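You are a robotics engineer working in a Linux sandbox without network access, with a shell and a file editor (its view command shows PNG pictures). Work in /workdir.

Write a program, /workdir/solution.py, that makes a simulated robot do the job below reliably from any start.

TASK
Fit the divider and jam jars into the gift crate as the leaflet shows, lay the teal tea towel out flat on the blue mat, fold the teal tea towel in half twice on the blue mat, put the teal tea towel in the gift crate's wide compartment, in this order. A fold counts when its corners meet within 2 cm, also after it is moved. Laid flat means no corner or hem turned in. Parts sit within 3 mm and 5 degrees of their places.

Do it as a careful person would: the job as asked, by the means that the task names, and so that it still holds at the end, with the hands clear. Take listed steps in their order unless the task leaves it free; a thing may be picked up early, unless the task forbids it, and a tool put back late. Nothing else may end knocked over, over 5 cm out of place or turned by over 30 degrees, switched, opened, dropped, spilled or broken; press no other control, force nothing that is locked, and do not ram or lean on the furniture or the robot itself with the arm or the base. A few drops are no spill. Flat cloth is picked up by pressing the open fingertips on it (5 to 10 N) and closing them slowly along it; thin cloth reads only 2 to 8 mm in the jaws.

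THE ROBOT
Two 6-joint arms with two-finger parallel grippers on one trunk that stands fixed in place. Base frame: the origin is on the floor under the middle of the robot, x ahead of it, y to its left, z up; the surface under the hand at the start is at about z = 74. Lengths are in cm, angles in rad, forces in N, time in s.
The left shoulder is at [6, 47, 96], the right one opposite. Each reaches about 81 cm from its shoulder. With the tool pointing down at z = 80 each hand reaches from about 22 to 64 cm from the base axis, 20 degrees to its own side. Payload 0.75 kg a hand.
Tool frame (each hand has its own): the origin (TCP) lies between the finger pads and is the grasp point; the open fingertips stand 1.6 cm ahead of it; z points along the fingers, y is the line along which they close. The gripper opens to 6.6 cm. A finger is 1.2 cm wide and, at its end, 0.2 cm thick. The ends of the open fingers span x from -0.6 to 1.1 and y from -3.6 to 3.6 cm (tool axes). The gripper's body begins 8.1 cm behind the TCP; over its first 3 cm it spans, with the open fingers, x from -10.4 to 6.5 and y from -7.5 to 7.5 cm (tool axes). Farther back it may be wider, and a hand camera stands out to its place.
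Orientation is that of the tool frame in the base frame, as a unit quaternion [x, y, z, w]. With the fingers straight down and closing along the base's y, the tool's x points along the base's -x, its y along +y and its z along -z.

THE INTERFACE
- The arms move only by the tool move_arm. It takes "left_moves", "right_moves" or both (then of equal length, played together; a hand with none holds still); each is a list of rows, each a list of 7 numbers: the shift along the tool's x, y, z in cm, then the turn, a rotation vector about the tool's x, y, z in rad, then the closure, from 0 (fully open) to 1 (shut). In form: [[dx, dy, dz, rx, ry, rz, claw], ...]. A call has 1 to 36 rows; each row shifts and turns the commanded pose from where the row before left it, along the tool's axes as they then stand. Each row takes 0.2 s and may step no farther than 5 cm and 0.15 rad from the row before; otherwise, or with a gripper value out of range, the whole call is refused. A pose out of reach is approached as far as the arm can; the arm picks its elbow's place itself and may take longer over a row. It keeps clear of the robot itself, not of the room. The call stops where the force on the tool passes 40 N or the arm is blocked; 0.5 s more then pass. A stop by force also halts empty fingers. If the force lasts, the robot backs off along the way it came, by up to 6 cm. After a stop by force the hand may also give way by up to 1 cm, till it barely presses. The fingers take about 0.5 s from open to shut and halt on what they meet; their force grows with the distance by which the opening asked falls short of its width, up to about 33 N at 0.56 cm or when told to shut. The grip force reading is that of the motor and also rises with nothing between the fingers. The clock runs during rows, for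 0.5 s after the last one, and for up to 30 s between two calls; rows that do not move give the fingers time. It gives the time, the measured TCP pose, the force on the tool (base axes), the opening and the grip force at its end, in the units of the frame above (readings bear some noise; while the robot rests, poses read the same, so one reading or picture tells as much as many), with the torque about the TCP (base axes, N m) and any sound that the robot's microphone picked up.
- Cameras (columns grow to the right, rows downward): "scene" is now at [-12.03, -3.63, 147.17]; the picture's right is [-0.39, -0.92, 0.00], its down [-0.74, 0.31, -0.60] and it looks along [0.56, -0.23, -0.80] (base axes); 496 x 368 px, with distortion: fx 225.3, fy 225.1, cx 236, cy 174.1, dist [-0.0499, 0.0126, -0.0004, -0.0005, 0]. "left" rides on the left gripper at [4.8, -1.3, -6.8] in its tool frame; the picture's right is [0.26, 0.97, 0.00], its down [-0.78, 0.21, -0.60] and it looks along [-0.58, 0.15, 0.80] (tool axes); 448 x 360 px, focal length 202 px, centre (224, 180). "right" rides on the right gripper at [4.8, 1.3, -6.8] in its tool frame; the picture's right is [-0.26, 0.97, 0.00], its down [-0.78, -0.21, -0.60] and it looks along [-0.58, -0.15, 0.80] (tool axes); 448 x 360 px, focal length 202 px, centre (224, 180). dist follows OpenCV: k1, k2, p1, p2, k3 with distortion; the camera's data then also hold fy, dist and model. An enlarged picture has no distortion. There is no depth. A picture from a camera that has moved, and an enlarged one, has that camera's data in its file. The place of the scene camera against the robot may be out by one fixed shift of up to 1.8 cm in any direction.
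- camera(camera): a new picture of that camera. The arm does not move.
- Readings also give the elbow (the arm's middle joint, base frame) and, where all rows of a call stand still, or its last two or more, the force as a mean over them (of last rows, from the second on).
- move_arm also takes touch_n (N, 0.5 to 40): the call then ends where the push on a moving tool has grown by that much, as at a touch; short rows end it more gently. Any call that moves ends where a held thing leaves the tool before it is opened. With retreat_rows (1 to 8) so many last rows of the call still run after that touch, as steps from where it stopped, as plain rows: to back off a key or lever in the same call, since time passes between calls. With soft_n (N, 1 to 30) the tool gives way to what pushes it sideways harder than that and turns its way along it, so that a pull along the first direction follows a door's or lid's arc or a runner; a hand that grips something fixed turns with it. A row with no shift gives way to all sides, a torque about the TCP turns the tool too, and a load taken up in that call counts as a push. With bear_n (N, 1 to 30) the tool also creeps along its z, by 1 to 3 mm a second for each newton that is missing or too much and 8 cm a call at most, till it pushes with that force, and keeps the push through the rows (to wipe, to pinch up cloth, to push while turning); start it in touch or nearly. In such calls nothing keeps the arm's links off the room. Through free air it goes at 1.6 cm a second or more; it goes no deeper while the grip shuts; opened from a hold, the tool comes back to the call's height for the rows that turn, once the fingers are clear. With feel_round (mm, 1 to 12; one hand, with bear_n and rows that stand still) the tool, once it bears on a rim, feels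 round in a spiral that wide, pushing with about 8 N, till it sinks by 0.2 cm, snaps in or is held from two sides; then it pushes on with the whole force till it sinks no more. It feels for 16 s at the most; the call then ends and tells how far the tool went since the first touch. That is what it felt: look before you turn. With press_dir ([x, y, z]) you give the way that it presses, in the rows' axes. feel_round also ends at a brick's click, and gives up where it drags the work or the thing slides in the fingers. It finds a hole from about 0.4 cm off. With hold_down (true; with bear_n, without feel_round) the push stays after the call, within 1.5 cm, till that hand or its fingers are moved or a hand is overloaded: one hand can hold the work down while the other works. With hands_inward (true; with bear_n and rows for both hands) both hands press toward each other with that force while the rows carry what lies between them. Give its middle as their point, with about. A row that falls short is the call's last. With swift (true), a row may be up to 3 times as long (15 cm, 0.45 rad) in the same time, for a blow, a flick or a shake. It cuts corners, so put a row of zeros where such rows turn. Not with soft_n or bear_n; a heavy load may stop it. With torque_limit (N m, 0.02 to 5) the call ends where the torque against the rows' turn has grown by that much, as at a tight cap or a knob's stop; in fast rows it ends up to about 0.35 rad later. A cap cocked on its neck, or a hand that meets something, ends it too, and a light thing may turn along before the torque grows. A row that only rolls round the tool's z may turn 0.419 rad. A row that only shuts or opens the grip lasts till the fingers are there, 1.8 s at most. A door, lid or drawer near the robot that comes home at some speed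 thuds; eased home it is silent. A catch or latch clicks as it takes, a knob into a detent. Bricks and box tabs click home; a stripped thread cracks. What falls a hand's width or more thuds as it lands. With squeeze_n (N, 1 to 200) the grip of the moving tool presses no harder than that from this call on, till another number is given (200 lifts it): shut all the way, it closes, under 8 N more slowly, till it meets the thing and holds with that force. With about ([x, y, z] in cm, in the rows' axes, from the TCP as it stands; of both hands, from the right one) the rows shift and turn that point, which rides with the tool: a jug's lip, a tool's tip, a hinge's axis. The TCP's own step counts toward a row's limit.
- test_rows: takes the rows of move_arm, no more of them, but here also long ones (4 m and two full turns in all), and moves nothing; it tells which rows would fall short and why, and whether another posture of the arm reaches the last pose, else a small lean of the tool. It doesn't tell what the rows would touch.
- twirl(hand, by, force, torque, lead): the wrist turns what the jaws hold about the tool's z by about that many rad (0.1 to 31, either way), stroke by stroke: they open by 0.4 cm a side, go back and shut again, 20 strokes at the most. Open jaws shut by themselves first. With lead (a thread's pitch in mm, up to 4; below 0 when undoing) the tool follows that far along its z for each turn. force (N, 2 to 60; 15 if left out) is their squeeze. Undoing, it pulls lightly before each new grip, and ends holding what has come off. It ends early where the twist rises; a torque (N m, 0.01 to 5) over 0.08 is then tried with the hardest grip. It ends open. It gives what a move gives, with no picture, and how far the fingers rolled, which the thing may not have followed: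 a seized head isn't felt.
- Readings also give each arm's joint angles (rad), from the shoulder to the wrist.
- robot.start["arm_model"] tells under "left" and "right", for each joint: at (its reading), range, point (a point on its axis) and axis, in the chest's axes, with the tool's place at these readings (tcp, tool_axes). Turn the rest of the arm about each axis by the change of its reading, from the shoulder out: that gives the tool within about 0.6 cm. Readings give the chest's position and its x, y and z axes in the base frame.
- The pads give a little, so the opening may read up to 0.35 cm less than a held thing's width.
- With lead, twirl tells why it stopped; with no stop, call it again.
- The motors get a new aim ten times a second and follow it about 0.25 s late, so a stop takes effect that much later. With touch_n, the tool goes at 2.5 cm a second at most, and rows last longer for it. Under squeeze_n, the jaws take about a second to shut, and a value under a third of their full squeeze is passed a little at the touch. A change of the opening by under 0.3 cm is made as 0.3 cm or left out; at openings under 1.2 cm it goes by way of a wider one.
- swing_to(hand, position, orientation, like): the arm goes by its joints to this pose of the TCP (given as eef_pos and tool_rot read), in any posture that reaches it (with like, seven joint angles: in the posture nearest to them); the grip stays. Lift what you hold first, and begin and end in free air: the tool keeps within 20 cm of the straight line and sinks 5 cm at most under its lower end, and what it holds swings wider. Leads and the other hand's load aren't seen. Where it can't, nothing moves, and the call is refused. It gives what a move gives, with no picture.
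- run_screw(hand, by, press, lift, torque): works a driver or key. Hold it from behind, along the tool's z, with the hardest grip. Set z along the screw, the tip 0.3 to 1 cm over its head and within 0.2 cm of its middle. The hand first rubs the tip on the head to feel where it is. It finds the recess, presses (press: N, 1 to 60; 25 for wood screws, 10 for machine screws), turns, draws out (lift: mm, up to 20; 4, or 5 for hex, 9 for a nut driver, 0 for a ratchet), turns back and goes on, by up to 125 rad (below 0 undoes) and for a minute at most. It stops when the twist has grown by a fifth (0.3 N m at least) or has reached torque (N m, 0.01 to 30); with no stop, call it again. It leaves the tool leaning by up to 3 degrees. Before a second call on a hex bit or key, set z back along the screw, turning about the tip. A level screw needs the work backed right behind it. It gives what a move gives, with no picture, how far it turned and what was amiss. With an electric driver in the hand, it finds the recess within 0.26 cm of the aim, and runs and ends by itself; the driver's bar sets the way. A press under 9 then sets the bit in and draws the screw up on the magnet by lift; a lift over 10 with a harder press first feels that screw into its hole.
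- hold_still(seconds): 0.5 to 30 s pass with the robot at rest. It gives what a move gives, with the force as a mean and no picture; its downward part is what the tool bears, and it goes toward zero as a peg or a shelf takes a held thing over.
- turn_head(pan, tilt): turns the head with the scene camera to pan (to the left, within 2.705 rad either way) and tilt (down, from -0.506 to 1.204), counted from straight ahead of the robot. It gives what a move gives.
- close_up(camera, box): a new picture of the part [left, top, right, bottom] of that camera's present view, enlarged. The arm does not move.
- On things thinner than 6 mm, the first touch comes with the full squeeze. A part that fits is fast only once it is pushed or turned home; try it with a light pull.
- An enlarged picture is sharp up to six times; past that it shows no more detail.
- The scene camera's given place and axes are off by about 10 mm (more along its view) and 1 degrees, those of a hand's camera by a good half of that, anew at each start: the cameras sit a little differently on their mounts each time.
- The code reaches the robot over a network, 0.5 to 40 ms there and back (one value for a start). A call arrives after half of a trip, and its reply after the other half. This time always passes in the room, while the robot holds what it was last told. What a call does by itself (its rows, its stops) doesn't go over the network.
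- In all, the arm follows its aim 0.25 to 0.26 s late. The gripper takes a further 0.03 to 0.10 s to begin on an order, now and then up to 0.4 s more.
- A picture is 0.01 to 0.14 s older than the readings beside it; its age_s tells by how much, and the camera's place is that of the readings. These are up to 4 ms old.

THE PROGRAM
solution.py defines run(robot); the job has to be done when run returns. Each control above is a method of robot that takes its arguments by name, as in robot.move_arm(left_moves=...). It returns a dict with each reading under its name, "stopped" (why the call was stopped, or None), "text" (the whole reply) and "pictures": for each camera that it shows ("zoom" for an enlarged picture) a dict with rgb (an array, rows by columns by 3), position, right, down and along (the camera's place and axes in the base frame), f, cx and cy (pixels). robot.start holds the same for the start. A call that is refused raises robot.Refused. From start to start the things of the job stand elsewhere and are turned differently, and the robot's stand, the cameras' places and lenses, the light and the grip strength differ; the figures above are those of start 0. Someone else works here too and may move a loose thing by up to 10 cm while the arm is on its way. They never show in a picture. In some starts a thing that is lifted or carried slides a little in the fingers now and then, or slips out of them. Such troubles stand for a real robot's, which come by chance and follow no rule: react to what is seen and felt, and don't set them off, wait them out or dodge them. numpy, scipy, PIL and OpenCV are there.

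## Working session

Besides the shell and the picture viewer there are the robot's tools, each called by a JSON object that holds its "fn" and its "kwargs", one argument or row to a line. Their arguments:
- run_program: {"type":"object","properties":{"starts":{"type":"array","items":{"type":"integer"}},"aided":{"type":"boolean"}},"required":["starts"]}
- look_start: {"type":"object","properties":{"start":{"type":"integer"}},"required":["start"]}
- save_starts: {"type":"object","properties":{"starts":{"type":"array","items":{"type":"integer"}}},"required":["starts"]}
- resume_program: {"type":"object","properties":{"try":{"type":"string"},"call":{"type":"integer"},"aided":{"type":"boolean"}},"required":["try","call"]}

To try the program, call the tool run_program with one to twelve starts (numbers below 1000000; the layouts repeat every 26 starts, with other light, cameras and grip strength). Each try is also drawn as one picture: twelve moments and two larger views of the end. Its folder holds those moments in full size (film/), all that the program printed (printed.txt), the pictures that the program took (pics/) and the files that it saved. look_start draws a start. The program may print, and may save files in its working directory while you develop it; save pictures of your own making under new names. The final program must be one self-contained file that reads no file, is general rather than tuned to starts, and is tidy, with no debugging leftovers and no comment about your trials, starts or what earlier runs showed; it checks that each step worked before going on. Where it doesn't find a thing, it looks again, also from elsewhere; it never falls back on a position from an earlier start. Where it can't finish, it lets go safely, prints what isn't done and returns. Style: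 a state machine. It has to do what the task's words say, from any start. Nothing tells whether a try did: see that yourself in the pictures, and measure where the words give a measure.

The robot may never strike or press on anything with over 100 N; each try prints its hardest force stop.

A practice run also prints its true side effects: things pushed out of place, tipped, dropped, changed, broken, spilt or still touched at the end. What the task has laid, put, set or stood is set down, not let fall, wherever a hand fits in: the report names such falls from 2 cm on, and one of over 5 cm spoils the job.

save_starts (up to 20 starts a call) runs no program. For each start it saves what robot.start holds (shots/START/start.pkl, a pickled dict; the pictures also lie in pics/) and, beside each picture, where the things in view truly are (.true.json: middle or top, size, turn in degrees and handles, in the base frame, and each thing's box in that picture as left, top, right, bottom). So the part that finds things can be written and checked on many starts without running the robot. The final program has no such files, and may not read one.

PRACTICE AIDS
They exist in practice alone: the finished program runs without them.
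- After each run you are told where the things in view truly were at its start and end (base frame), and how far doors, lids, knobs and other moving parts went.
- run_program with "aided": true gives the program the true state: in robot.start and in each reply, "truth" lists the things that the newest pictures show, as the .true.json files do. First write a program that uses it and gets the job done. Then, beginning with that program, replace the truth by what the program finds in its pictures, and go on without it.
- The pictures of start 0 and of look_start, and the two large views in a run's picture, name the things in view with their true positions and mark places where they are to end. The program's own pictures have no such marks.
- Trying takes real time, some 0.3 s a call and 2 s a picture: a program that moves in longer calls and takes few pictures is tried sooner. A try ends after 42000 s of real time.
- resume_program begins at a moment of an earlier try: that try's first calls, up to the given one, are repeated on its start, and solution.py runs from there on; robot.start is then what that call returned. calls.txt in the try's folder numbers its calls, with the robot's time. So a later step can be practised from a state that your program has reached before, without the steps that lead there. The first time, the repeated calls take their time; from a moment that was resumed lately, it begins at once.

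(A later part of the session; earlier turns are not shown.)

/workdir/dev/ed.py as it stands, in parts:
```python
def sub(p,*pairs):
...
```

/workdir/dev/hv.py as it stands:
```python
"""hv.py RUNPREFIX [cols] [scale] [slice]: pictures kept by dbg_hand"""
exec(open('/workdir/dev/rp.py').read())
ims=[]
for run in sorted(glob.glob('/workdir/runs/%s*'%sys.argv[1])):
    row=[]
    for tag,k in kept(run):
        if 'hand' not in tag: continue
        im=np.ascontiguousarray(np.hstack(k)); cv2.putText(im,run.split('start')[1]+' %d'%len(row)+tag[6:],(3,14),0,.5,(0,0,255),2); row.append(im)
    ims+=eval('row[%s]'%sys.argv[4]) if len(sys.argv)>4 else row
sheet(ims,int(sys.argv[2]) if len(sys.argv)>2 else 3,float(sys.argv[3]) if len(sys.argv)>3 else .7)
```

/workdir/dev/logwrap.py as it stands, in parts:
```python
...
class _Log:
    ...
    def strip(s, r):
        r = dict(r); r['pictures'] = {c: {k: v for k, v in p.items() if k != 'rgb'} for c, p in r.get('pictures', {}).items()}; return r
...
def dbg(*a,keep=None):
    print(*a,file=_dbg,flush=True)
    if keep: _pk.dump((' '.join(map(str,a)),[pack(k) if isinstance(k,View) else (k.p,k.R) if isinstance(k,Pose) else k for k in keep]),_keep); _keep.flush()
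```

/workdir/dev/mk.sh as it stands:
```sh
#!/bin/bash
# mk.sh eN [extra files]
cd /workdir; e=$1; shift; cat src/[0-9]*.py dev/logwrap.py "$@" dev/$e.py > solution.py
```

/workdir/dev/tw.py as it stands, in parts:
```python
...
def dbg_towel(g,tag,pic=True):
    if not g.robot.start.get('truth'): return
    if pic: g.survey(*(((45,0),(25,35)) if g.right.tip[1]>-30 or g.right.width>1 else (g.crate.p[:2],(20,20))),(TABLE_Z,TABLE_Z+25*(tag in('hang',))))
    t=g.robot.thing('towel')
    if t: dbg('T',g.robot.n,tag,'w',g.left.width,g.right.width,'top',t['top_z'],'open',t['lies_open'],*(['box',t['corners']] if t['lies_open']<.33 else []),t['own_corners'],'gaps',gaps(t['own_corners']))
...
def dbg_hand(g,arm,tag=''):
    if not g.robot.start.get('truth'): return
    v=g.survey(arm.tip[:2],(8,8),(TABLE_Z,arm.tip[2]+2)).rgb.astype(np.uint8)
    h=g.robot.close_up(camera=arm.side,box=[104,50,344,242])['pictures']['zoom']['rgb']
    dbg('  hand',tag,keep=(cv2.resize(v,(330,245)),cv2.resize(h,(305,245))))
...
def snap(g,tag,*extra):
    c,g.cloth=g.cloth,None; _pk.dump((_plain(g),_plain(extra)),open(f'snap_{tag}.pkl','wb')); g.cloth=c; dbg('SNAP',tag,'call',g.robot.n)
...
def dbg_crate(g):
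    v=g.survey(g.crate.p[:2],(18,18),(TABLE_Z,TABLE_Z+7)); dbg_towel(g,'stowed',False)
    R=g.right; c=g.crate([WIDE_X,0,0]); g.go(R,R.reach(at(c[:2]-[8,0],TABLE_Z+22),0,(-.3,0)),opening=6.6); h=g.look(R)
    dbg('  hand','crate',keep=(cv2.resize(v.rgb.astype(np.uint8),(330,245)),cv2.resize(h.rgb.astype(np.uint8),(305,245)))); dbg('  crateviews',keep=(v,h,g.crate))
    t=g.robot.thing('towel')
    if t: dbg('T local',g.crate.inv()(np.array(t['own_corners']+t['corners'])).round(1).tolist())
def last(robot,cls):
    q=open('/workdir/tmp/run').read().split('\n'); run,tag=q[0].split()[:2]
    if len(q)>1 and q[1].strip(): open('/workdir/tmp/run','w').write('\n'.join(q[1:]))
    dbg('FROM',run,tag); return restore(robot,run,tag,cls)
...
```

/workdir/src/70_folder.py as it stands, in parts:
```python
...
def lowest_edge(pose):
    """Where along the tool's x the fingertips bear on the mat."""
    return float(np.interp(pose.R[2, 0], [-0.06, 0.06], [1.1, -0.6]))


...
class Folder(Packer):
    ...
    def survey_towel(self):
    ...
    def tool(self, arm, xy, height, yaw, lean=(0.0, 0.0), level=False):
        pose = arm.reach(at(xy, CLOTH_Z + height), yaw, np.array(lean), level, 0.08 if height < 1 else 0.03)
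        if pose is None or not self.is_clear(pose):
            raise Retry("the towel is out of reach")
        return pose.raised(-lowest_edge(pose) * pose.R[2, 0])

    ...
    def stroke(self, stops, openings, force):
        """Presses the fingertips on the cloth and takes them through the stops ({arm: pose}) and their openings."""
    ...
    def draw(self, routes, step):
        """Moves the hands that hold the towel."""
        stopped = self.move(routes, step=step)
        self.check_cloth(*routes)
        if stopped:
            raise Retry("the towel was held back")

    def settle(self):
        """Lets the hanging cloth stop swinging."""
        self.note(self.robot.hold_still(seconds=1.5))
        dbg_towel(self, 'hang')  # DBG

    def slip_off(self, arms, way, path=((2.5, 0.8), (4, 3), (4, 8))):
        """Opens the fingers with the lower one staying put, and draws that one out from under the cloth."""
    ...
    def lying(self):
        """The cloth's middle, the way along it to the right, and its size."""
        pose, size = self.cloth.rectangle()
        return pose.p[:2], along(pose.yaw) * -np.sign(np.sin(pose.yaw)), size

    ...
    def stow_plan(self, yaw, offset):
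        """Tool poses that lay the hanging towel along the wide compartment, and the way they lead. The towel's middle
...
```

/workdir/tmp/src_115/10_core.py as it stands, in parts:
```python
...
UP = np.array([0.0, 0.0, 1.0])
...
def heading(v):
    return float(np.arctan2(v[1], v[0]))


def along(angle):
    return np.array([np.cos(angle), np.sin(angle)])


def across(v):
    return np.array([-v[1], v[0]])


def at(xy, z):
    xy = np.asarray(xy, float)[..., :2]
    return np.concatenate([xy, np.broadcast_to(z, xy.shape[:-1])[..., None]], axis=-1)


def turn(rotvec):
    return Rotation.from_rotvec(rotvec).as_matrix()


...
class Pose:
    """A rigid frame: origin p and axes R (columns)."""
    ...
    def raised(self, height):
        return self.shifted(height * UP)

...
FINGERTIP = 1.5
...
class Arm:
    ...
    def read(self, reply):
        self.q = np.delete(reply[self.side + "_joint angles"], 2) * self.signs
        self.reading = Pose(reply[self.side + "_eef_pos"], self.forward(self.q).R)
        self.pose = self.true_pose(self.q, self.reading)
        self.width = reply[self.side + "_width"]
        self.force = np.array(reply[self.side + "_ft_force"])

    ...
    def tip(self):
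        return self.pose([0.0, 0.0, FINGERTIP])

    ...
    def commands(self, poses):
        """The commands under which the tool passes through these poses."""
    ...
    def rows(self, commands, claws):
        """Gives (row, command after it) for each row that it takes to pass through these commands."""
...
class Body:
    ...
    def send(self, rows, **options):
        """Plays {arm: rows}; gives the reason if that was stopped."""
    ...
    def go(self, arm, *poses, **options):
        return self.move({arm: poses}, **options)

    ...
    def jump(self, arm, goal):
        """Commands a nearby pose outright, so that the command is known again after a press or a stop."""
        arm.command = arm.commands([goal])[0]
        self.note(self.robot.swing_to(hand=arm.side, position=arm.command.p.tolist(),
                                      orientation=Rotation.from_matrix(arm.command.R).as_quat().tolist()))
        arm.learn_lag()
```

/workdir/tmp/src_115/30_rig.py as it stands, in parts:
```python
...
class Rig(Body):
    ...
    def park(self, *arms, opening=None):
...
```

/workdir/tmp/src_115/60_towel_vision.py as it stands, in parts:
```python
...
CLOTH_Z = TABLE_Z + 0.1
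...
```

```bash
cd /workdir && cat src/70_folder.py
```

```text
# ---------------------------------------------------------------- handling the towel

HAND_BODY = np.array([[x, side * y, z] for side in (-1, -0.5, 0, 0.5, 1) for x, y, z in (
    (-10.4, 4, -8.1), (-7, 4, -8.1), (-3, 7.5, -8.1), (3, 7.5, -8.1), (6.5, 2.5, -8.1), (5.5, 2.5, -6.0))])
EMPTY = 0.07
LEAFLET_FRONT = 65.0
LIP = 3.0
EASY_REACH = 54.5
LANDING = ((-1.5, 4.5), (0.5, 2.6), (0.4, 1.6), (0, 0.5))
STROKE_ROLL = 0.02


def lean_of(pose):
    return float(np.arccos(np.clip(-pose.R[2, 2], -1, 1)))


def lowest_edge(pose):
    """Where along the tool's x the fingertips bear on the mat."""
    return float(np.interp(pose.R[2, 0], [-0.06, 0.06], [1.1, -0.6]))


def routes_of(stops):
    """Turns a series of {arm: pose} into {arm: poses}."""
    stops = list(stops)
    return {arm: [stop[arm] for stop in stops] for arm in stops[0]}


def first_that_works(plan, options):
    for option in options[:-1]:
        try:
            return plan(option)
        except Retry:
            pass
    return plan(options[-1])


class CornerGrip:
    """A way to pinch a corner. The outer fingertip starts at `start` from its tip and sweeps along `inward`, which
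    is a mix of the corner's two edges."""

    def __init__(self, arm, corner, mix, side):
        self.arm, self.tip, self.inward = arm, corner.p, unit(mix @ corner.sides)
        self.start, self.bite = (1.7 - 0.7 * np.array(mix)) @ corner.sides, 4.0 if all(mix) else 4.5
        self.yaw = heading(self.inward) + side * np.pi / 2

    def spot(self, tip, spin):
        return tip + rot_z(spin)[:2, :2] @ (self.start + self.bite * self.inward)


class Folder(Packer):
    """Spreads and folds the towel. Heights are those of the fingertips over the mat."""

    def __init__(self, robot):
        super().__init__(robot)
        self.cloth = self.fetched = None

    # -- looking

    def survey_towel(self):
        self.park()
        centre, half = np.array([47.0, -5.0]), np.array([30.0, 60.0])
        for _ in range(2):
            self.cloth = Cloth(self.survey(centre, half), self.mat, centre, half)
            low, high = self.cloth.outline.min(axis=0), self.cloth.outline.max(axis=0)
            centre, half = (low + high) / 2, (high - low) / 2 + 6
        return self.cloth

    # -- poses

    def is_clear(self, pose):
        """Whether the gripper's body stays off the trunk, the crate with its jars, and the leaflet behind the mat."""
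        body = pose(HAND_BODY)
        x, y, height = (self.crate.inv()(body)).T
        crate_top = np.select([np.abs(x - POCKETS[0, 0]) < LID_RADIUS + 1, np.abs(x - SLOT_X) < 2],
                              [LID_TOP, DIVIDER_TOP], CRATE_RIM)
        return not np.any((body[:, 0] < TRUNK_FRONT + 1) & (body[:, 2] < TRUNK_TOP + 0.8)
                          | (body[:, 0] > LEAFLET_FRONT + 0.4 * height) & (body[:, 1] < 21)
                          | (np.abs(x) < CRATE_HALF[0] + 1) & (np.abs(y) < CRATE_HALF[1] + 1) & (height < crate_top + 0.8))

    def tool(self, arm, xy, height, yaw, lean=(0.0, 0.0), level=False):
        pose = arm.reach(at(xy, CLOTH_Z + height), yaw, np.array(lean), level, 0.08 if height < 1 else 0.03)
        if pose is None or not self.is_clear(pose):
            raise Retry("the towel is out of reach")
        return pose.raised(-lowest_edge(pose) * pose.R[2, 0])

    def held_corner(self, grip, tip, height, spin):
        """The tool's pose with the pinched corner's tip over `tip`, turned by `spin` from how it lay."""
        return self.tool(grip.arm, grip.spot(tip, spin), height, grip.yaw + spin, level=height < 3)

    def corner_grip(self, arm, corner, stops, mixes):
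        """The first kind of grip that can pinch the corner and take it through the stops (tip, height, spin)."""
        stops, options = [(corner.p, 0, 0), *stops], []
        for (rank, mix), side in itertools.product(enumerate(mixes), (-1, 1)):
            grip = CornerGrip(arm, corner, mix, side)
            try:
                first = self.held_corner(grip, *stops[0])
                grip.start = grip.start - 0.6 * lowest_edge(first) * first.R[:2, 0]
                poses = [self.held_corner(grip, *stop) for stop in stops]
            except Retry:
                continue
            rolls = np.array([arm.inverse(pose)[5] for pose in poses])
            if lean_of(poses[0]) < 0.53 and np.all(np.abs(np.diff(rolls + [spin for *_, spin in stops])) < np.pi):
                grip.cost = 0.4 * rank + lean_of(poses[0]) + 0.5 * lean_of(poses[-1]) + 0.01 * np.abs(rolls).max()
                options.append(grip)
        return min(options, key=lambda grip: grip.cost, default=None)

    # -- gripping

    def stroke(self, stops, openings, force):
        """Presses the fingertips on the cloth and takes them through the stops ({arm: pose}) and their openings."""
        first, rows, wait = stops[0], {}, 7
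        self.move({arm: [pose.raised(9), pose.raised(3)] for arm, pose in first.items()}, opening=openings[0])
        self.move({arm: [pose.raised(0.9)] for arm, pose in first.items()}, step=1.0)
        for arm, poses in routes_of([first] * wait + stops).items():
            lead = first[arm].R.T @ arm.command.R
            rows[arm] = arm.rows([Pose(arm.command.p + pose.p - first[arm].p, pose.R @ lead) for pose in poses],
                                 map(claw_for, [openings[0]] * wait + list(openings)))
        self.send(rows, bear_n=force, press_dir=np.mean([arm.command.R.T @ -UP for arm in rows], axis=0).tolist())
        for arm, pose in stops[-1].items():
            dbg('pinch', arm.side, arm.width, arm.pose.p - pose.p, 'lean %.2f' % lean_of(first[arm]))  # DBG
            self.jump(arm, pose.raised(1.5))
            dbg_hand(self, arm)  # DBG

    def close_on(self, poses_at, opening, force):
        """Shuts the fingers slowly along the cloth; poses_at gives {arm: pose} for an opening."""
        openings = opening * np.r_[np.linspace(1, 0, 15), 0, 0]
        self.stroke([poses_at(width) for width in openings], openings, force)

    def pinch(self, arm, spot, inward, yaw, opening, force, rise):
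        """The inner fingertip stays at `spot`, `rise` higher than the outer one, which sweeps the cloth toward it."""
        meeting = self.tool(arm, spot, 0, yaw, level=True)

        def poses_at(width):
            roll = np.arcsin(rise / max(width, 1.5, 5 * rise))
            R = turn(np.cross(at(inward, 0), UP) * roll) @ meeting.R
            return {arm: Pose(meeting(FINGERTIP * UP) + at(-inward, np.sin(roll)) * width / 2 - FINGERTIP * R[:, 2], R)}

        self.close_on(poses_at, opening, force)

    def pinch_corner(self, grip):
        for grip.bite in grip.bite + np.array([0, 1.5, 0.7]):
            self.pinch(grip.arm, grip.spot(grip.tip, 0), grip.inward, grip.yaw, grip.bite, 5, 0.05)
            if grip.arm.width > EMPTY:
                break
            self.go(grip.arm, grip.arm.pose.raised(3), step=1.5)
        self.check_cloth(grip.arm)

    def check_cloth(self, *arms):
        if not all(EMPTY < arm.width < 1.2 for arm in arms):
            raise Retry("the towel is not in the fingers")

    def draw(self, routes, step):
        """Moves the hands that hold the towel."""
        stopped = self.move(routes, step=step)
        self.check_cloth(*routes)
        if stopped:
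            raise Retry("the towel was held back")

    def settle(self):
        """Lets the hanging cloth stop swinging."""
        self.note(self.robot.hold_still(seconds=1.5))
        dbg_towel(self, 'hang')  # DBG

    def slip_off(self, arms, way, path=((2.5, 0.8), (4, 3), (4, 8))):
        """Opens the fingers with the lower one staying put, and draws that one out from under the cloth."""
        shares, rows = np.linspace(0, 1, 6)[1:], {}
        for arm in arms:
            lift = arm.command.R[:, 1] * np.sign(arm.command.R[:, 1] @ at(-way, 1))
            rows[arm] = arm.rows([arm.command.shifted(1.25 * lift * t) for t in shares], map(claw_for, 2.5 * shares))
        self.send(rows)
        self.move({arm: [arm.pose.shifted(at(out * way, up)) for out, up in path] for arm in arms}, step=1.0)

    def smooth_out(self, *grips):
        """Opens the fingers on the mat so that the outer ones stroke the pinched pleats flat and draw the hem taut."""
        shares = np.r_[np.zeros(6), np.linspace(0, 1, 13)[1:], 1]
        middle, rows = np.mean([grip.arm.tip for grip in grips], axis=0), {}
        for grip in grips:
            arm, opening = grip.arm, min(FULL_OPENING, grip.bite + 1.5)
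            outward = -along(heading(grip.inward) + arm.yaw - grip.yaw)
            stroke = at(outward * (opening / 2 + 0.5) + 0.02 * (arm.tip - middle)[:2], 0)
            tilted = Pose(arm.command.p, turn(np.cross(UP, at(outward, 0)) * STROKE_ROLL) @ arm.command.R)
            rows[arm] = arm.rows([tilted.shifted(stroke * t) for t in shares], map(claw_for, opening * shares))
        self.send(rows, bear_n=4)
        for arm in rows:
            self.jump(arm, arm.pose.raised(4))
            dbg_hand(self, arm)  # DBG

    # -- spreading

    def slide_corner(self, arm, corner, goal):
        """Wipes a corner over the mat under the fingertips, which leaves no crease in it."""
        spin = wrap(heading(corner.p - goal) - heading(corner.inward))
        stops = [(corner.p + t * (goal - corner.p), 0, spin * t) for t in np.linspace(0, 1, 27)]
        grip = self.corner_grip(arm, corner, stops, [(1, 1)])
        if grip is None:
            raise Retry("the towel is out of reach")
        grip.bite = 1.5
        self.stroke([{arm: self.held_corner(grip, *stop)} for stop in stops], [1.5] * len(stops), 4)
        self.go(arm, arm.pose.raised(4))

    def lay_plan(self, first, second, place, way):
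        """Grips and stops for lifting the towel by two corners and laying it down along x (`way` is 1) or back."""
        drop, start = TOWEL[1] - 5, np.clip(place[0] - way * TOWEL[1] / 2, 27, 57)
        end = place[0] + TOWEL[1] / 2 - 1.5 if way > 0 else min(place[0] - TOWEL[1] / 2 + 1.5, start - 29.5)
        chord, plan = heading(second.p - first.p), []
        for corner, side in ((first, -1), (second, 1)):
            spin = wrap(way * np.pi / 2 - chord) + wrap(chord + np.pi / 2 + side * np.pi / 4 - heading(corner.inward))
            y = place[1] + way * side * (TOWEL[0] / 2 + 0.2)
            lift = [(corner.p + t * ((start, y) - corner.p), height, t * spin)
                    for t, height in ((0.05, 8), (0.5, 22), (1, drop + 3))]
            lay = [((x, y), height, spin) for x, height in (
                (start, drop + 1.5), (start + way * 10, drop - 3), (end - way * 11, drop / 2),
                *((end + way * x, height) for x, height in LANDING))]
            grip = self.corner_grip(self.left if way * side > 0 else self.right, corner, lift + lay,
                                    [(0, 1)[::side], (1, 1)])
            if grip is None:
                return None
            plan.append((grip, lift, lay))
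        return plan

    def lay_out(self, plan):
        for grip, _, _ in plan:
            self.pinch_corner(grip)
        self.draw({grip.arm: [self.held_corner(grip, *stop) for stop in lift] for grip, lift, _ in plan}, 2.5)
        self.settle()
        self.draw({grip.arm: [self.held_corner(grip, *stop) for stop in lay] for grip, _, lay in plan}, 1.5)
        dbg_towel(self, 'laid'); [dbg_hand(self, grip.arm) for grip, _, _ in plan]  # DBG
        self.smooth_out(*(grip for grip, _, _ in plan))

    def free_place(self):
        """Where the towel's middle is to lie, its long side along y: on the mat and clear of the crate."""
        corners = QUADRANTS * CRATE_HALF
        rim = self.crate(at(np.linspace(corners, np.roll(corners, 1, axis=0), 30).reshape(-1, 2), 0))
        x = min(45.0, self.mat[0] + 3)
        edge = rim[np.abs(rim[:, 0] - x) < TOWEL[1] / 2 + 2, 1].max(initial=-np.inf)
        tightest = edge + 0.8 + TOWEL[0] / 2
        return np.array([x, max(np.clip(max(-2, tightest + 1.2), self.mat[1], self.mat[1] + 2.5), tightest)])

    def corner_pairs(self):
        """Pairs of corners that seem to share an edge, the likeliest first; the cloth lies to the left of that edge."""
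        corners, pairs = self.cloth.corners(), []
        for first, second in itertools.permutations(corners, 2):
            run = {c: (c.index - first.index) % len(self.cloth.outline) * Cloth.STEP for c in corners}
            skipped = max([c.score for c in corners if 0 < run[c] < run[second]], default=0)
            pairs.append((first.score + second.score + 0.1 * (first.hems[1] == second.hems[0]) - max(skipped - 0.4, 0)
                          - 0.03 * max(0, 30 - run[second], run[second] - 49) - 0.012 * max(0, 42 - run[second]), first, second))
        return sorted(pairs, key=lambda pair: -pair[0])

    def spread_further(self):
        """Lays the towel out by two corners, or first brings one of them within the right hand's reach."""
        pairs = self.corner_pairs()[:3]
        if self.fetched is not None:
            pairs.sort(key=lambda pair: dist(pair[1].p, self.fetched) > 3)
        self.fetched = None
        for _, first, second in pairs:
            way = 1 if along(heading(second.p - first.p) - 0.9)[0] > 0 else -1
            shoulder, x = self.right.shoulder[:2], np.clip(first.p[0] + 1, 31, 37)
            if way > 0 and first.p[0] < 50 and dist(first.p, shoulder) > EASY_REACH + 3:
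                self.fetched = np.array([x, shoulder[1] + np.sqrt(EASY_REACH ** 2 - (x - shoulder[0]) ** 2)])
                return self.slide_corner(self.left, first, self.fetched)
            plan = self.lay_plan(first, second, self.free_place(), way)
            if plan:
                return self.lay_out(plan)
        raise Retry("no two corners of the towel are within reach")

    # -- folding

    def lying(self):
        """The cloth's middle, the way along it to the right, and its size."""
        pose, size = self.cloth.rectangle()
        return pose.p[:2], along(pose.yaw) * -np.sign(np.sin(pose.yaw)), size

    def fold_lengthwise(self):
        """Lifts the towel by the middles of its short edges, so that it hangs doubled, and lays it down hems first."""
        left, right = self.cloth.quad(self.lying()[1]).mean(axis=1)
        middle, way = (left + right) / 2, unit(right - left)

        def plan(option):
            flip, y = option

            def hands(middle, height, way=(0.0, -1.0), trail=0.0, stretch=0.15):
                half = np.multiply(way, dist(left, right) / 2 - 1.6 + stretch)
                return {arm: self.tool(arm, middle + side * half, height, heading(way) + yaw, -trail * across(way), True)
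                        for arm, side, yaw in zip(self.arms, (-1, 1), (0, flip))}

            return hands(middle, 0, way, stretch=0), [hands(middle, 7, way), hands(middle, 17.5, way), hands((24, y), 17.5)], [
                hands((x, y), height, trail=trail) for x, height, trail in (
                    (24, 15.5, 0), (32.5, 12.5, 0.05), (38.75, 6.5, 0.3), (43, 2.5, 0.5), (45, 0.8, 0.5))]

        gather, lift, lay = first_that_works(plan, list(itertools.product((np.pi, 0), self.free_place()[1] + np.arange(6))))
        self.close_on(lambda _: gather, 5, 6)
        self.check_cloth(*self.arms)
        self.draw(routes_of(lift), 2.5)
        self.settle()
        self.draw(routes_of(lay), 1.5)
        dbg_towel(self, 'down')  # DBG
        self.slip_off(self.arms, along(0))

    def sight_cloth(self, centre, half):
        self.cloth = Cloth(self.survey(centre, half), self.mat, centre, half)

    def fold_crosswise(self):
        """Draws the strip to the left, so that the left hand can reach its other end, and rolls it back over itself."""
        arm, inset, height = self.left, 6.5, 5.0
        middle, way, size = self.lying()
        near, far = self.cloth.quad(way)[0]
        spot = far + unit(near - far) * (TOWEL[1] / 2 - inset) + LIP * way
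        self.pinch(arm, spot, way, heading(across(way)), LIP + 2, 3, 0.35)
        self.check_cloth(arm)
        start = np.array([spot[0], size[0] - LIP - 4])
        self.draw({arm: [self.tool(arm, start, 1.5, 0.0)]}, 2.5)
        self.sight_cloth(middle + start - spot, size[::-1] / 2 + 6)
        dbg_towel(self, 'dragged', False); dbg_cloth(self)  # DBG
        corner = self.cloth.quad(self.lying()[1])[1, 0]
        way = unit(corner + inset * across(way) - start)
        end = corner + inset * across(way) - 2.2 * way

        def roll_to(stops, step):
            self.draw({arm: [self.tool(arm, xy, z, heading(across(way)), -trail * way) for xy, z, trail in stops]}, step)

        roll_to([(start + 1.5 * way, 0.7 * height, 0.2), (start + 5 * way, height, 0.5), (start + 15 * way, height, 0.5),
                 (end - 10 * way, height, 0.4), (end - 2 * way, height, 0.3)], 1.5)
        for _ in range(4):
            self.sight_cloth(corner + inset * across(way), (14, 14))
            crept = self.cloth.reach_along(corner + np.outer(np.arange(1, 5, 0.5), across(way)), way) * way
            corner, end = corner + crept, end + crept
            dbg_towel(self, 'rolled', False); dbg_cloth(self); dbg('  crept', crept, corner)  # DBG
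            if (end - arm.tip[:2]) @ way < 1.3:
                break
            roll_to([(end - 0.8 * way, height, 0.3)], 1.0)
        roll_to([(end, 1.2, 0.3)], 1.0)
        dbg_towel(self, 'down'); dbg_hand(self, arm)  # DBG
        self.slip_off([arm], way)

    # -- stowing

    def stow_plan(self, yaw, offset):
        """Tool poses that lay the hanging towel along the wide compartment, and the way they lead. The towel's middle
        hangs `offset` cm toward the tool's yaw from the fingers."""
        arm, plans = self.right, []
        for side, facing in itertools.product((-1, 1), repeat=2):
            way = side * self.crate.R[:2, 1]
            try:
                poses = [self.tool(arm, self.crate([WIDE_X - facing * offset, side * y, 0]), CRATE_FLOOR + height,
                                   heading(facing * self.crate.R[:2, 0]), -trail * way) for y, height, trail in (
                    (-14, 30, 0), (-14, 23, 0), (-10.5, 19, 0), (-8, 17, 0), (-1, 9.5, 0.1), (6, 3, 0.2), (8, 1.2, 0.2))]
            except Retry:
                continue
            plans.append((abs(arm.inverse(poses[0])[5]) + 2 * (side == facing), poses, way))
        if not plans:
            raise Retry("the wide compartment is out of reach")
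        return min(plans, key=lambda plan: plan[0])[1:]

    def stow(self, lip=LIP, rise=0.5, force=5):
        arm, inset = self.right, 6.0
        middle, way, size = self.lying()
        spot, yaw = middle + way * (size[0] / 2 - lip) - across(way) * (size[1] / 2 - inset), heading(across(way))
        (hang, *lay), onward = self.stow_plan(yaw, size[1] / 2 - inset)
        self.pinch(arm, spot, -way, yaw, lip + 2, force, rise)
        dbg_towel(self, 'held'); snap(self, 'held', spot, way, yaw, size[1] / 2 - inset)  # DBG
        self.draw({arm: [*(self.tool(arm, spot - back * way, height, yaw) for back, height in ((0, 4), (3, 12), (10, 22), (10, 30))),
                         hang]}, 1.5)
        self.settle()
        self.draw({arm: lay}, 1.2)
        dbg_towel(self, 'down'); dbg_hand(self, arm)  # DBG
        self.slip_off([arm], onward)
```

```bash
cd /workdir && cat > tmp/run <<'E'
115_start16 266 (9.5,[(-1.5,0,.2,6),(1.5,0,.2,6),(3.5,1.5,.3,6),(3.8,.4,.3,6),(3.8,.4,.3,0)])
115_start16 266 (9.5,[(-1.5,0,.2,6),(1.5,0,.2,6),(3.0,.8,.3,6),(4.2,.5,.3,6),(4.2,.5,.3,0)])
E
bash dev/mk.sh e69 dev/tw.py
```

```text
(no output)
```

{"fn": "resume_program", "kwargs": {
  "try": "115_start16",
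  "call": 266,
  "aided": true
}}

```text
start 16: the program ran to its end; ended at 428 s after 21 calls; force stops 0; side effects: jc towel is still touched; picture: runs/140_start16/film.png
truly, at the start (base frame, cm): crate divider middle [47.0, -41.7, 77.0], turned -99.0 degrees; strawberry jam jar middle [49.7, -54.1, 78.0], turned -99.0 degrees; quince jam jar middle [54.9, -48.3, 78.0], turned -99.0 degrees; gooseberry jam jar middle [40.8, -52.7, 78.0], turned -99.0 degrees; rhubarb jam jar middle [37.5, -45.7, 78.0], turned -99.0 degrees; blackberry jam jar middle [46.2, -47.0, 78.0], turned -99.0 degrees; teal tea towel middle [42.2, 23.7, 75.5], its own corners [[54.1, 9.9, 74.1], [63.2, 24.4, 74.1], [23.0, 20.7, 74.1], [32.5, 12.0, 74.1]], 37% lying open; blue mat top [40.0, -2.0, 74.0], turned -90.0 degrees; gift crate's wide compartment top [46.1, -47.7, 74.6], turned -99.0 degrees; gift crate middle [46.6, -44.2, 76.1], turned -99.0 degrees
truly, at the end (base frame, cm): crate divider middle [47.6, -36.5, 77.0], turned -98.0 degrees; strawberry jam jar middle [37.9, -31.4, 78.0], turned -98.0 degrees; quince jam jar middle [42.9, -32.2, 78.0], turned -99.0 degrees; gooseberry jam jar middle [48.2, -33.1, 78.0], turned -99.0 degrees; rhubarb jam jar middle [53.3, -33.8, 78.0], turned -98.0 degrees; blackberry jam jar middle [58.6, -34.6, 78.0], turned -98.0 degrees; teal tea towel middle [39.1, 3.7, 92.5], its own corners [[31.1, 0.2, 101.2], [31.6, -1.0, 100.1], [32.4, -2.2, 98.9], [39.3, -2.3, 96.3]], 8% lying open; blue mat top [40.0, -2.0, 74.0], turned -90.0 degrees; gift crate's wide compartment top [46.1, -47.5, 74.6], turned -98.0 degrees
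6.02 [38.19 -4.82 73.99] [[30.4,-4.7,74.7],[30.3,-5.0,74.5],[29.4,-4.6,74.3],[29.3,-5.0,74.1]]
5.96 [37.62 -1.84 75.88] [[30.2,-3.0,76.3],[30.1,-3.5,76.0],[29.3,-3.4,75.4],[29.3,-3.9,75.0]]
5.95 [37.89 -1.56 74.96] [[30.4,-1.6,77.2],[30.5,-2.8,76.8],[29.5,-3.0,76.2],[29.4,-3.5,75.9]]
0.41 [37.71 -1.77 74.88] [[30.1,-2.5,76.0],[30.0,-2.9,75.4],[29.3,-2.9,74.9],[29.3,-3.3,74.6]]
T 21 hang w 2.51 0.41 top 104.1 open 0.08 [[31.1, 0.2, 101.2], [31.7, -1.0, 100.1], [32.4, -2.2, 98.9], [39.3, -2.3, 96.3]] gaps [1.7, 7.4, 9.9, 1.8, 3.6, 8.6]
```

{"fn": "resume_program", "kwargs": {
  "try": "115_start16",
  "call": 266,
  "aided": true
}}

```text
start 16: the program ran to its end; ended at 429 s after 21 calls; force stops 0; side effects: jc towel is still touched; picture: runs/141_start16/film.png
truly, at the start (base frame, cm): crate divider middle [47.0, -41.7, 77.0], turned -99.0 degrees; strawberry jam jar middle [49.7, -54.1, 78.0], turned -99.0 degrees; quince jam jar middle [54.9, -48.3, 78.0], turned -99.0 degrees; gooseberry jam jar middle [40.8, -52.7, 78.0], turned -99.0 degrees; rhubarb jam jar middle [37.5, -45.7, 78.0], turned -99.0 degrees; blackberry jam jar middle [46.2, -47.0, 78.0], turned -99.0 degrees; teal tea towel middle [42.2, 23.7, 75.5], its own corners [[54.1, 9.9, 74.1], [63.2, 24.4, 74.1], [23.0, 20.7, 74.1], [32.5, 12.0, 74.1]], 37% lying open; blue mat top [40.0, -2.0, 74.0], turned -90.0 degrees; gift crate's wide compartment top [46.1, -47.7, 74.6], turned -99.0 degrees; gift crate middle [46.6, -44.2, 76.1], turned -99.0 degrees
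truly, at the end (base frame, cm): crate divider middle [47.6, -36.5, 77.0], turned -98.0 degrees; strawberry jam jar middle [37.9, -31.4, 78.0], turned -98.0 degrees; quince jam jar middle [42.9, -32.2, 78.0], turned -99.0 degrees; gooseberry jam jar middle [48.2, -33.1, 78.0], turned -99.0 degrees; rhubarb jam jar middle [53.3, -33.8, 78.0], turned -98.0 degrees; blackberry jam jar middle [58.6, -34.6, 78.0], turned -98.0 degrees; teal tea towel middle [39.1, 3.7, 93.5], its own corners [[30.9, -0.1, 102.1], [34.8, -2.9, 99.9], [34.9, -3.3, 98.7], [36.0, -3.6, 98.4]], 8% lying open; blue mat top [40.0, -2.0, 74.0], turned -90.0 degrees; gift crate's wide compartment top [46.1, -47.5, 74.6], turned -98.0 degrees
6.02 [38.69 -4.35 74.  ] [[30.6,-4.5,74.6],[30.5,-4.9,74.5],[29.6,-4.5,74.3],[29.5,-4.9,74.1]]
5.96 [37.65 -2.25 74.77] [[29.9,-2.9,74.6],[29.8,-3.2,74.4],[29.0,-2.8,74.3],[28.9,-3.2,74.1]]
5.95 [37.88 -1.27 74.38] [[30.2,-2.6,74.7],[30.2,-2.9,74.6],[29.3,-2.6,74.3],[29.4,-3.0,74.1]]
0.8 [37.83 -1.38 74.74] [[30.2,-3.3,75.9],[30.2,-3.6,75.4],[29.4,-3.1,74.9],[29.4,-3.5,74.5]]
T 21 hang w 2.51 0.4 top 105.6 open 0.08 [[30.9, -0.1, 102.1], [34.8, -2.9, 99.9], [34.8, -3.3, 98.7], [36.0, -3.6, 98.4]] gaps [5.3, 1.3, 7.2, 1.3, 6.1, 2.0]
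```

```bash
cd /workdir && python3 dev/hv.py '14[01]_*' 4 0.75
```

```text
(no output)
```

View /workdir/tmp/m.png

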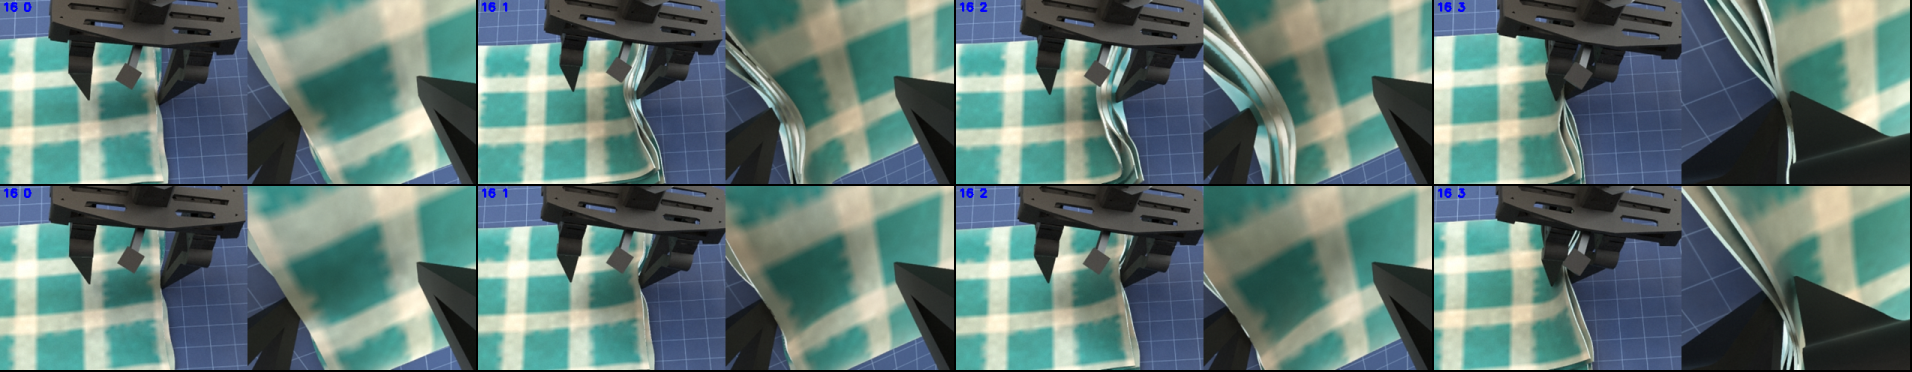

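View /workdir/runs/140_start16/film.png

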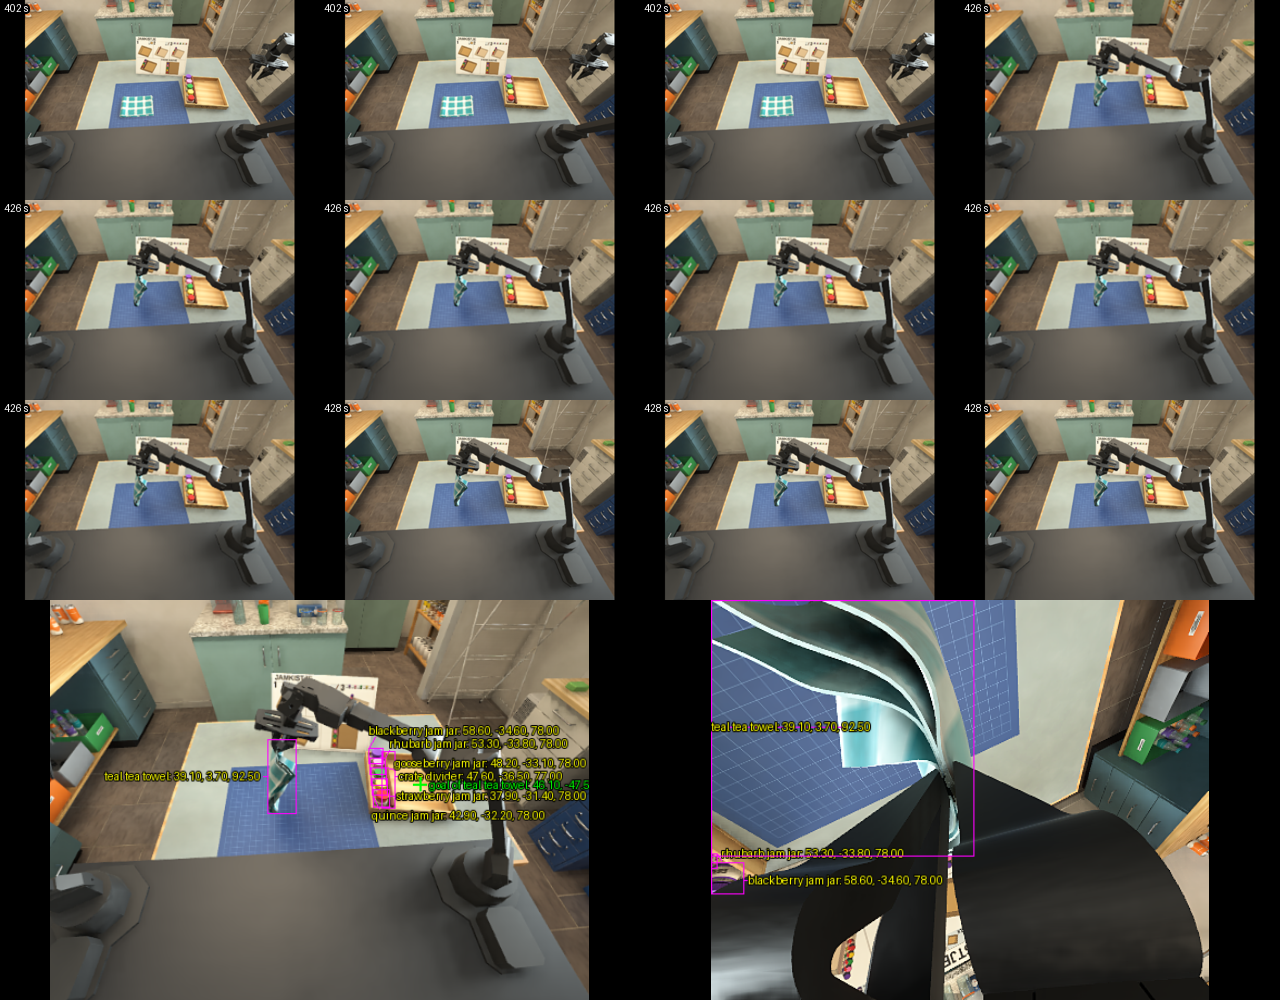

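```bash
cd /workdir && cat dev/e61.py && cat dev/ed.py && cat > /tmp/e.py <<'E'
exec(open('/workdir/dev/ed.py').read())
s=open('src/70_folder.py').read()
s=s[:s.index('    def stow(self')]
s+='''    def take_hems(self, arm, edge, inward, yaw, roll=0.25, keys=((3.5, 1.9), (3.8, 0.8))):
        """Turns the hems of all layers up with the outer fingertip, and shuts the fingers on them."""
        R = turn(np.cross(at(inward, 0), UP) * roll) @ self.tool(arm, edge + 7 * inward, 0, yaw, level=True).R

        def pose(depth, height, width=6.0):
            outer = at(edge + depth * inward, CLOTH_Z + height - lowest_edge(Pose(R=R)) * R[2, 0])
            return Pose(outer + at(inward * np.cos(roll), np.sin(roll)) * width / 2 - FINGERTIP * R[:, 2], R)

        self.stroke([{arm: pose(depth, 0)} for depth in np.linspace(-1.5, 1.5, 8)], [6.0] * 8, 3, {arm: pose(*keys[0])})
        self.go(arm, pose(*keys[1]), step=0.3)
        dbg_hand(self, arm); dbg_towel(self, 'lip', False)  # DBG
        widths = np.r_[np.linspace(6, 0, 9)[1:], 0, 0]
        self.send({arm: arm.rows(arm.commands([pose(*keys[1], width) for width in widths]), map(claw_for, widths))})
        dbg_hand(self, arm)  # DBG

    def stow(self, inset=6.0, **options):
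        arm = self.right
        middle, way, size = self.lying()
        edge, yaw = middle + way * size[0] / 2 - across(way) * (size[1] / 2 - inset), heading(across(way))
        (hang, *lay), onward = self.stow_plan(yaw, size[1] / 2 - inset)
        self.take_hems(arm, edge, -way, yaw, **options)
        spot = arm.tip[:2]
        dbg_towel(self, 'held'); snap(self, 'held', spot, way, yaw, size[1] / 2 - inset)  # DBG
        self.draw({arm: [*(self.tool(arm, spot - back * way, height, yaw) for back, height in ((0, 4), (3, 12), (10, 22), (10, 30))),
                         hang]}, 1.5)
        self.settle()
        self.draw({arm: lay}, 1.2)
        dbg_towel(self, 'down'); dbg_hand(self, arm)  # DBG
        self.slip_off([arm], onward)
'''
open('src/70_folder.py','w').write(s)
sub('src/70_folder.py',("def stroke(self, stops, openings, force):","def stroke(self, stops, openings, force, then=None):"),
("self.jump(arm, pose.raised(1.5))","self.jump(arm, then[arm] if then else pose.raised(1.5))"))
E
python3 /tmp/e.py
```

```text
def run(robot):
    a=eval(open('/workdir/tmp/run').readline().split(None,2)[2]); g,_=last(robot,Job); dbg('ARGS',a)
    g.survey_towel(); g.stow(*a); g.park(); dbg_crate(g)
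def sub(p,*pairs):
    p='/workdir/'+p; s=open(p).read()
    for a,b in pairs:
        if isinstance(a,tuple):
            i=s.index(a[0]); j=s.index(a[1],i) if a[1] else len(s); s=s[:i]+b+s[j:]
        else:
            assert s.count(a)==1,(a,s.count(a)); s=s.replace(a,b)
    open(p,'w').write(s)
```

```bash
cd /workdir && cat > dev/e61.py <<'E'
def run(robot):
    a=eval(open('/workdir/tmp/run').readline().split(None,2)[2]); g,_=last(robot,Job); dbg('ARGS',a)
    g.survey_towel(); g.stow(**a); g.park(); dbg_crate(g)
    for l in open('dbg.txt'):
        if re.search('^T|STOP',l): print(re.sub(r'box \[\[.*?\]\] ','',l).replace(', ',',').strip()[:190])
E
cat > tmp/run <<'E'
115_start16 266 dict(inset=6)
115_start16 266 dict(inset=4)
E
bash dev/mk.sh e61 dev/tw.py
```

```text
(no output)
```

{"fn": "resume_program", "kwargs": {
  "try": "115_start16",
  "call": 266,
  "aided": true
}}

```text
start 16: the program ran to its end; ended at 450 s after 30 calls; force stops 0; side effects: none; picture: runs/142_start16/film.png
truly, at the start (base frame, cm): crate divider middle [47.0, -41.7, 77.0], turned -99.0 degrees; strawberry jam jar middle [49.7, -54.1, 78.0], turned -99.0 degrees; quince jam jar middle [54.9, -48.3, 78.0], turned -99.0 degrees; gooseberry jam jar middle [40.8, -52.7, 78.0], turned -99.0 degrees; rhubarb jam jar middle [37.5, -45.7, 78.0], turned -99.0 degrees; blackberry jam jar middle [46.2, -47.0, 78.0], turned -99.0 degrees; teal tea towel middle [42.2, 23.7, 75.5], its own corners [[54.1, 9.9, 74.1], [63.2, 24.4, 74.1], [23.0, 20.7, 74.1], [32.5, 12.0, 74.1]], 37% lying open; blue mat top [40.0, -2.0, 74.0], turned -90.0 degrees; gift crate's wide compartment top [46.1, -47.7, 74.6], turned -99.0 degrees; gift crate middle [46.6,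 -44.2, 76.1], turned -99.0 degrees
truly, at the end (base frame, cm): crate divider middle [47.6, -36.5, 77.0], turned -98.0 degrees; strawberry jam jar middle [37.9, -31.4, 78.0], turned -98.0 degrees; quince jam jar middle [42.9, -32.2, 78.0], turned -99.0 degrees; gooseberry jam jar middle [48.2, -33.1, 78.0], turned -99.0 degrees; rhubarb jam jar middle [53.3, -33.8, 78.0], turned -98.0 degrees; blackberry jam jar middle [58.6, -34.6, 78.0], turned -98.0 degrees; teal tea towel middle [42.7, -49.0, 75.7], its own corners [[54.4, -57.5, 75.1], [54.4, -57.5, 74.9], [54.1, -58.0, 74.7], [38.6, -56.1, 74.7]], 25% lying open; blue mat top [40.0, -2.0, 74.0], turned -90.0 degrees; gift crate's wide compartment top [46.1, -47.5, 74.6], turned -98.0 degrees; gift crate middle [46.6, -44.0, 76.1], turned -98.0 degrees
T 3 see w 2.51 2.45 top 75.8 open 0.26 [[30.4,-4.7,74.6],[30.2,-5.1,74.5],[29.4,-4.7,74.3],[29.2,-5.0,74.1]] gaps [0.5,0.4,1.3,0.9,1.0,1.1]
T 12 lip w 2.51 5.95 top 77.2 open 0.26 [[30.2,-1.1,77.2],[30.3,-1.7,76.9],[29.3,-2.0,76.2],[29.0,-3.4,74.1]] gaps [0.7,2.5,4.0,1.3,1.6,3.5]
T 16 held w 2.51 0.33 top 76.6 open 0.27 [[29.8,-1.6,76.6],[29.8,-2.6,75.8],[29.0,-2.7,75.3],[28.7,-3.3,74.1]] gaps [1.3,1.4,3.2,0.9,1.9,2.1]
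T 20 hang w 2.51 0.33 top 106.3 open 0.1 [[31.3,-53.1,106.3],[31.4,-53.1,106.2],[31.6,-53.7,105.4],[32.4,-53.4,80.6]] gaps [0.1,1.0,1.1]
T 22 down w 2.51 0.33 top 78.9 open 0.25 [[53.5,-57.3,77.2],[53.6,-57.3,77.1],[53.6,-57.9,76.4],[38.6,-56.1,74.7]] gaps [0.1,0.9,1.0]
T 28 stowed w 2.51 2.53 top 78.8 open 0.25 [[54.4,-57.5,75.1],[54.4,-57.5,74.9],[54.1,-58.0,74.7],[38.6,-56.1,74.7]] gaps [0.2,0.6,0.7]
T local [[12.0,10.6,1.1],[12.0,10.6,0.9],[12.5,10.4,0.7],[12.9,-5.2,0.7],[-2.5,-12.5,1.2],[12.4,-12.3,2.5],[12.5,10.4,0.7],[-4.2,9.9,0.8]]
```

{"fn": "resume_program", "kwargs": {
  "try": "115_start16",
  "call": 266,
  "aided": true
}}

```text
start 16: the program ran to its end; ended at 450 s after 30 calls; force stops 0; side effects: none; picture: runs/143_start16/film.png
truly, at the start (base frame, cm): crate divider middle [47.0, -41.7, 77.0], turned -99.0 degrees; strawberry jam jar middle [49.7, -54.1, 78.0], turned -99.0 degrees; quince jam jar middle [54.9, -48.3, 78.0], turned -99.0 degrees; gooseberry jam jar middle [40.8, -52.7, 78.0], turned -99.0 degrees; rhubarb jam jar middle [37.5, -45.7, 78.0], turned -99.0 degrees; blackberry jam jar middle [46.2, -47.0, 78.0], turned -99.0 degrees; teal tea towel middle [42.2, 23.7, 75.5], its own corners [[54.1, 9.9, 74.1], [63.2, 24.4, 74.1], [23.0, 20.7, 74.1], [32.5, 12.0, 74.1]], 37% lying open; blue mat top [40.0, -2.0, 74.0], turned -90.0 degrees; gift crate's wide compartment top [46.1, -47.7, 74.6], turned -99.0 degrees; gift crate middle [46.6, -44.2, 76.1], turned -99.0 degrees
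truly, at the end (base frame, cm): crate divider middle [47.6, -36.5, 77.0], turned -98.0 degrees; strawberry jam jar middle [37.9, -31.4, 78.0], turned -98.0 degrees; quince jam jar middle [42.9, -32.2, 78.0], turned -99.0 degrees; gooseberry jam jar middle [48.2, -33.1, 78.0], turned -99.0 degrees; rhubarb jam jar middle [53.3, -33.8, 78.0], turned -98.0 degrees; blackberry jam jar middle [58.6, -34.6, 78.0], turned -98.0 degrees; teal tea towel middle [42.2, -50.3, 76.1], its own corners [[56.4, -56.4, 76.7], [56.3, -56.4, 76.5], [54.1, -57.4, 74.7], [32.1, -42.1, 75.5]], 29% lying open; blue mat top [40.0, -2.0, 74.0], turned -90.0 degrees; gift crate's wide compartment top [46.1, -47.5, 74.6], turned -98.0 degrees; gift crate middle [46.6, -44.0, 76.1], turned -98.0 degrees
T 3 see w 2.51 2.45 top 75.8 open 0.26 [[30.4,-4.7,74.6],[30.2,-5.1,74.5],[29.4,-4.7,74.3],[29.2,-5.0,74.1]] gaps [0.5,0.4,1.3,0.9,1.0,1.1]
T 12 lip w 2.51 5.96 top 78.6 open 0.26 [[31.0,-2.1,78.6],[31.0,-2.2,78.4],[29.5,-2.3,75.1],[29.2,-4.5,74.1]] gaps [0.2,2.4,5.4,3.6,3.8,5.2]
T 16 held w 2.51 0.32 top 79.0 open 0.26 [[30.9,-1.9,79.0],[30.9,-2.5,78.8],[29.4,-2.3,75.1],[28.7,-5.0,74.1]] gaps [0.6,3.0,6.2,4.0,4.2,5.8]
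T 20 hang w 2.51 0.32 top 108.6 open 0.09 [[30.9,-51.5,108.6],[31.1,-51.4,108.5],[31.9,-53.7,105.1],[32.1,-44.8,74.6]] gaps [0.2,4.2,4.3]
T 22 down w 2.51 0.32 top 81.2 open 0.28 [[53.7,-54.9,79.7],[54.1,-55.2,79.5],[53.9,-57.2,76.1],[32.1,-42.2,75.0]] gaps [0.5,3.9,4.3]
T 28 stowed w 2.51 2.53 top 81.2 open 0.29 [[56.4,-56.4,76.7],[56.3,-56.4,76.5],[54.1,-57.4,74.7],[32.1,-42.1,75.5]] gaps [0.2,3.0,3.2]
T local [[10.6,12.4,2.7],[10.6,12.3,2.5],[11.9,10.3,0.7],[-0.0,-13.7,1.5],[-5.1,9.2,1.0],[-0.0,-13.7,1.5],[14.6,-13.5,3.0],[10.6,12.4,2.7]]
```

```bash
cd /workdir && python3 dev/hv.py '14[23]_*' 5 0.62
```

```text
(no output)
```

View /workdir/tmp/m.png

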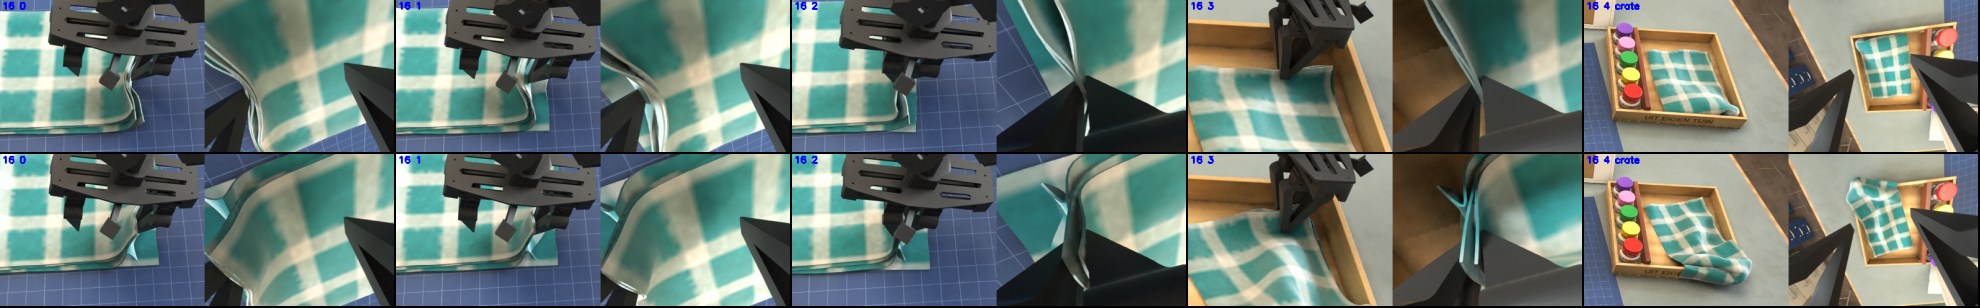

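```bash
cd /workdir && cat > /tmp/e.py <<'E'
exec(open('/workdir/dev/ed.py').read())
sub('src/70_folder.py',(("    def take_hems","    def stow(self"),'''    def take_hems(self, arm, edge, inward, yaw, roll=0.25, side=4.5, keys=((3.5, 1.9), (3.8, 0.8), (3.8, 0.8))):
        """Turns the hems of all layers up with the outer fingertip, and shuts the fingers on them."""
        R = turn(np.cross(at(inward, 0), UP) * roll) @ self.tool(arm, edge + 7 * inward, 0, yaw, level=True).R

        def pose(depth, height, aside=0.0, width=6.0):
            outer = at(edge + depth * inward + aside * along(yaw), CLOTH_Z + height - lowest_edge(Pose(R=R)) * R[2, 0])
            return Pose(outer + at(inward * np.cos(roll), np.sin(roll)) * width / 2 - FINGERTIP * R[:, 2], R)

        self.stroke([{arm: pose(depth, 0, side)} for depth in np.linspace(-1.5, 1.5, 8)], [6.0] * 8, 3, {arm: pose(*keys[0], side)})
        self.go(arm, pose(*keys[1], side), step=0.3)
        dbg_hand(self, arm); dbg_towel(self, 'lip', False)  # DBG
        self.go(arm, pose(*keys[2]), step=0.5)
        dbg_hand(self, arm); dbg_towel(self, 'lip', False)  # DBG
        widths = np.r_[np.linspace(6, 0, 9)[1:], 0, 0]
        self.send({arm: arm.rows(arm.commands([pose(*keys[2], 0, width) for width in widths]), map(claw_for, widths))})
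        dbg_hand(self, arm)  # DBG

'''))
E
python3 /tmp/e.py
cat > tmp/run <<'E'
115_start16 266 dict(inset=6,side=4)
115_start16 266 dict(inset=6,side=7)
E
bash dev/mk.sh e61 dev/tw.py
```

```text
(no output)
```

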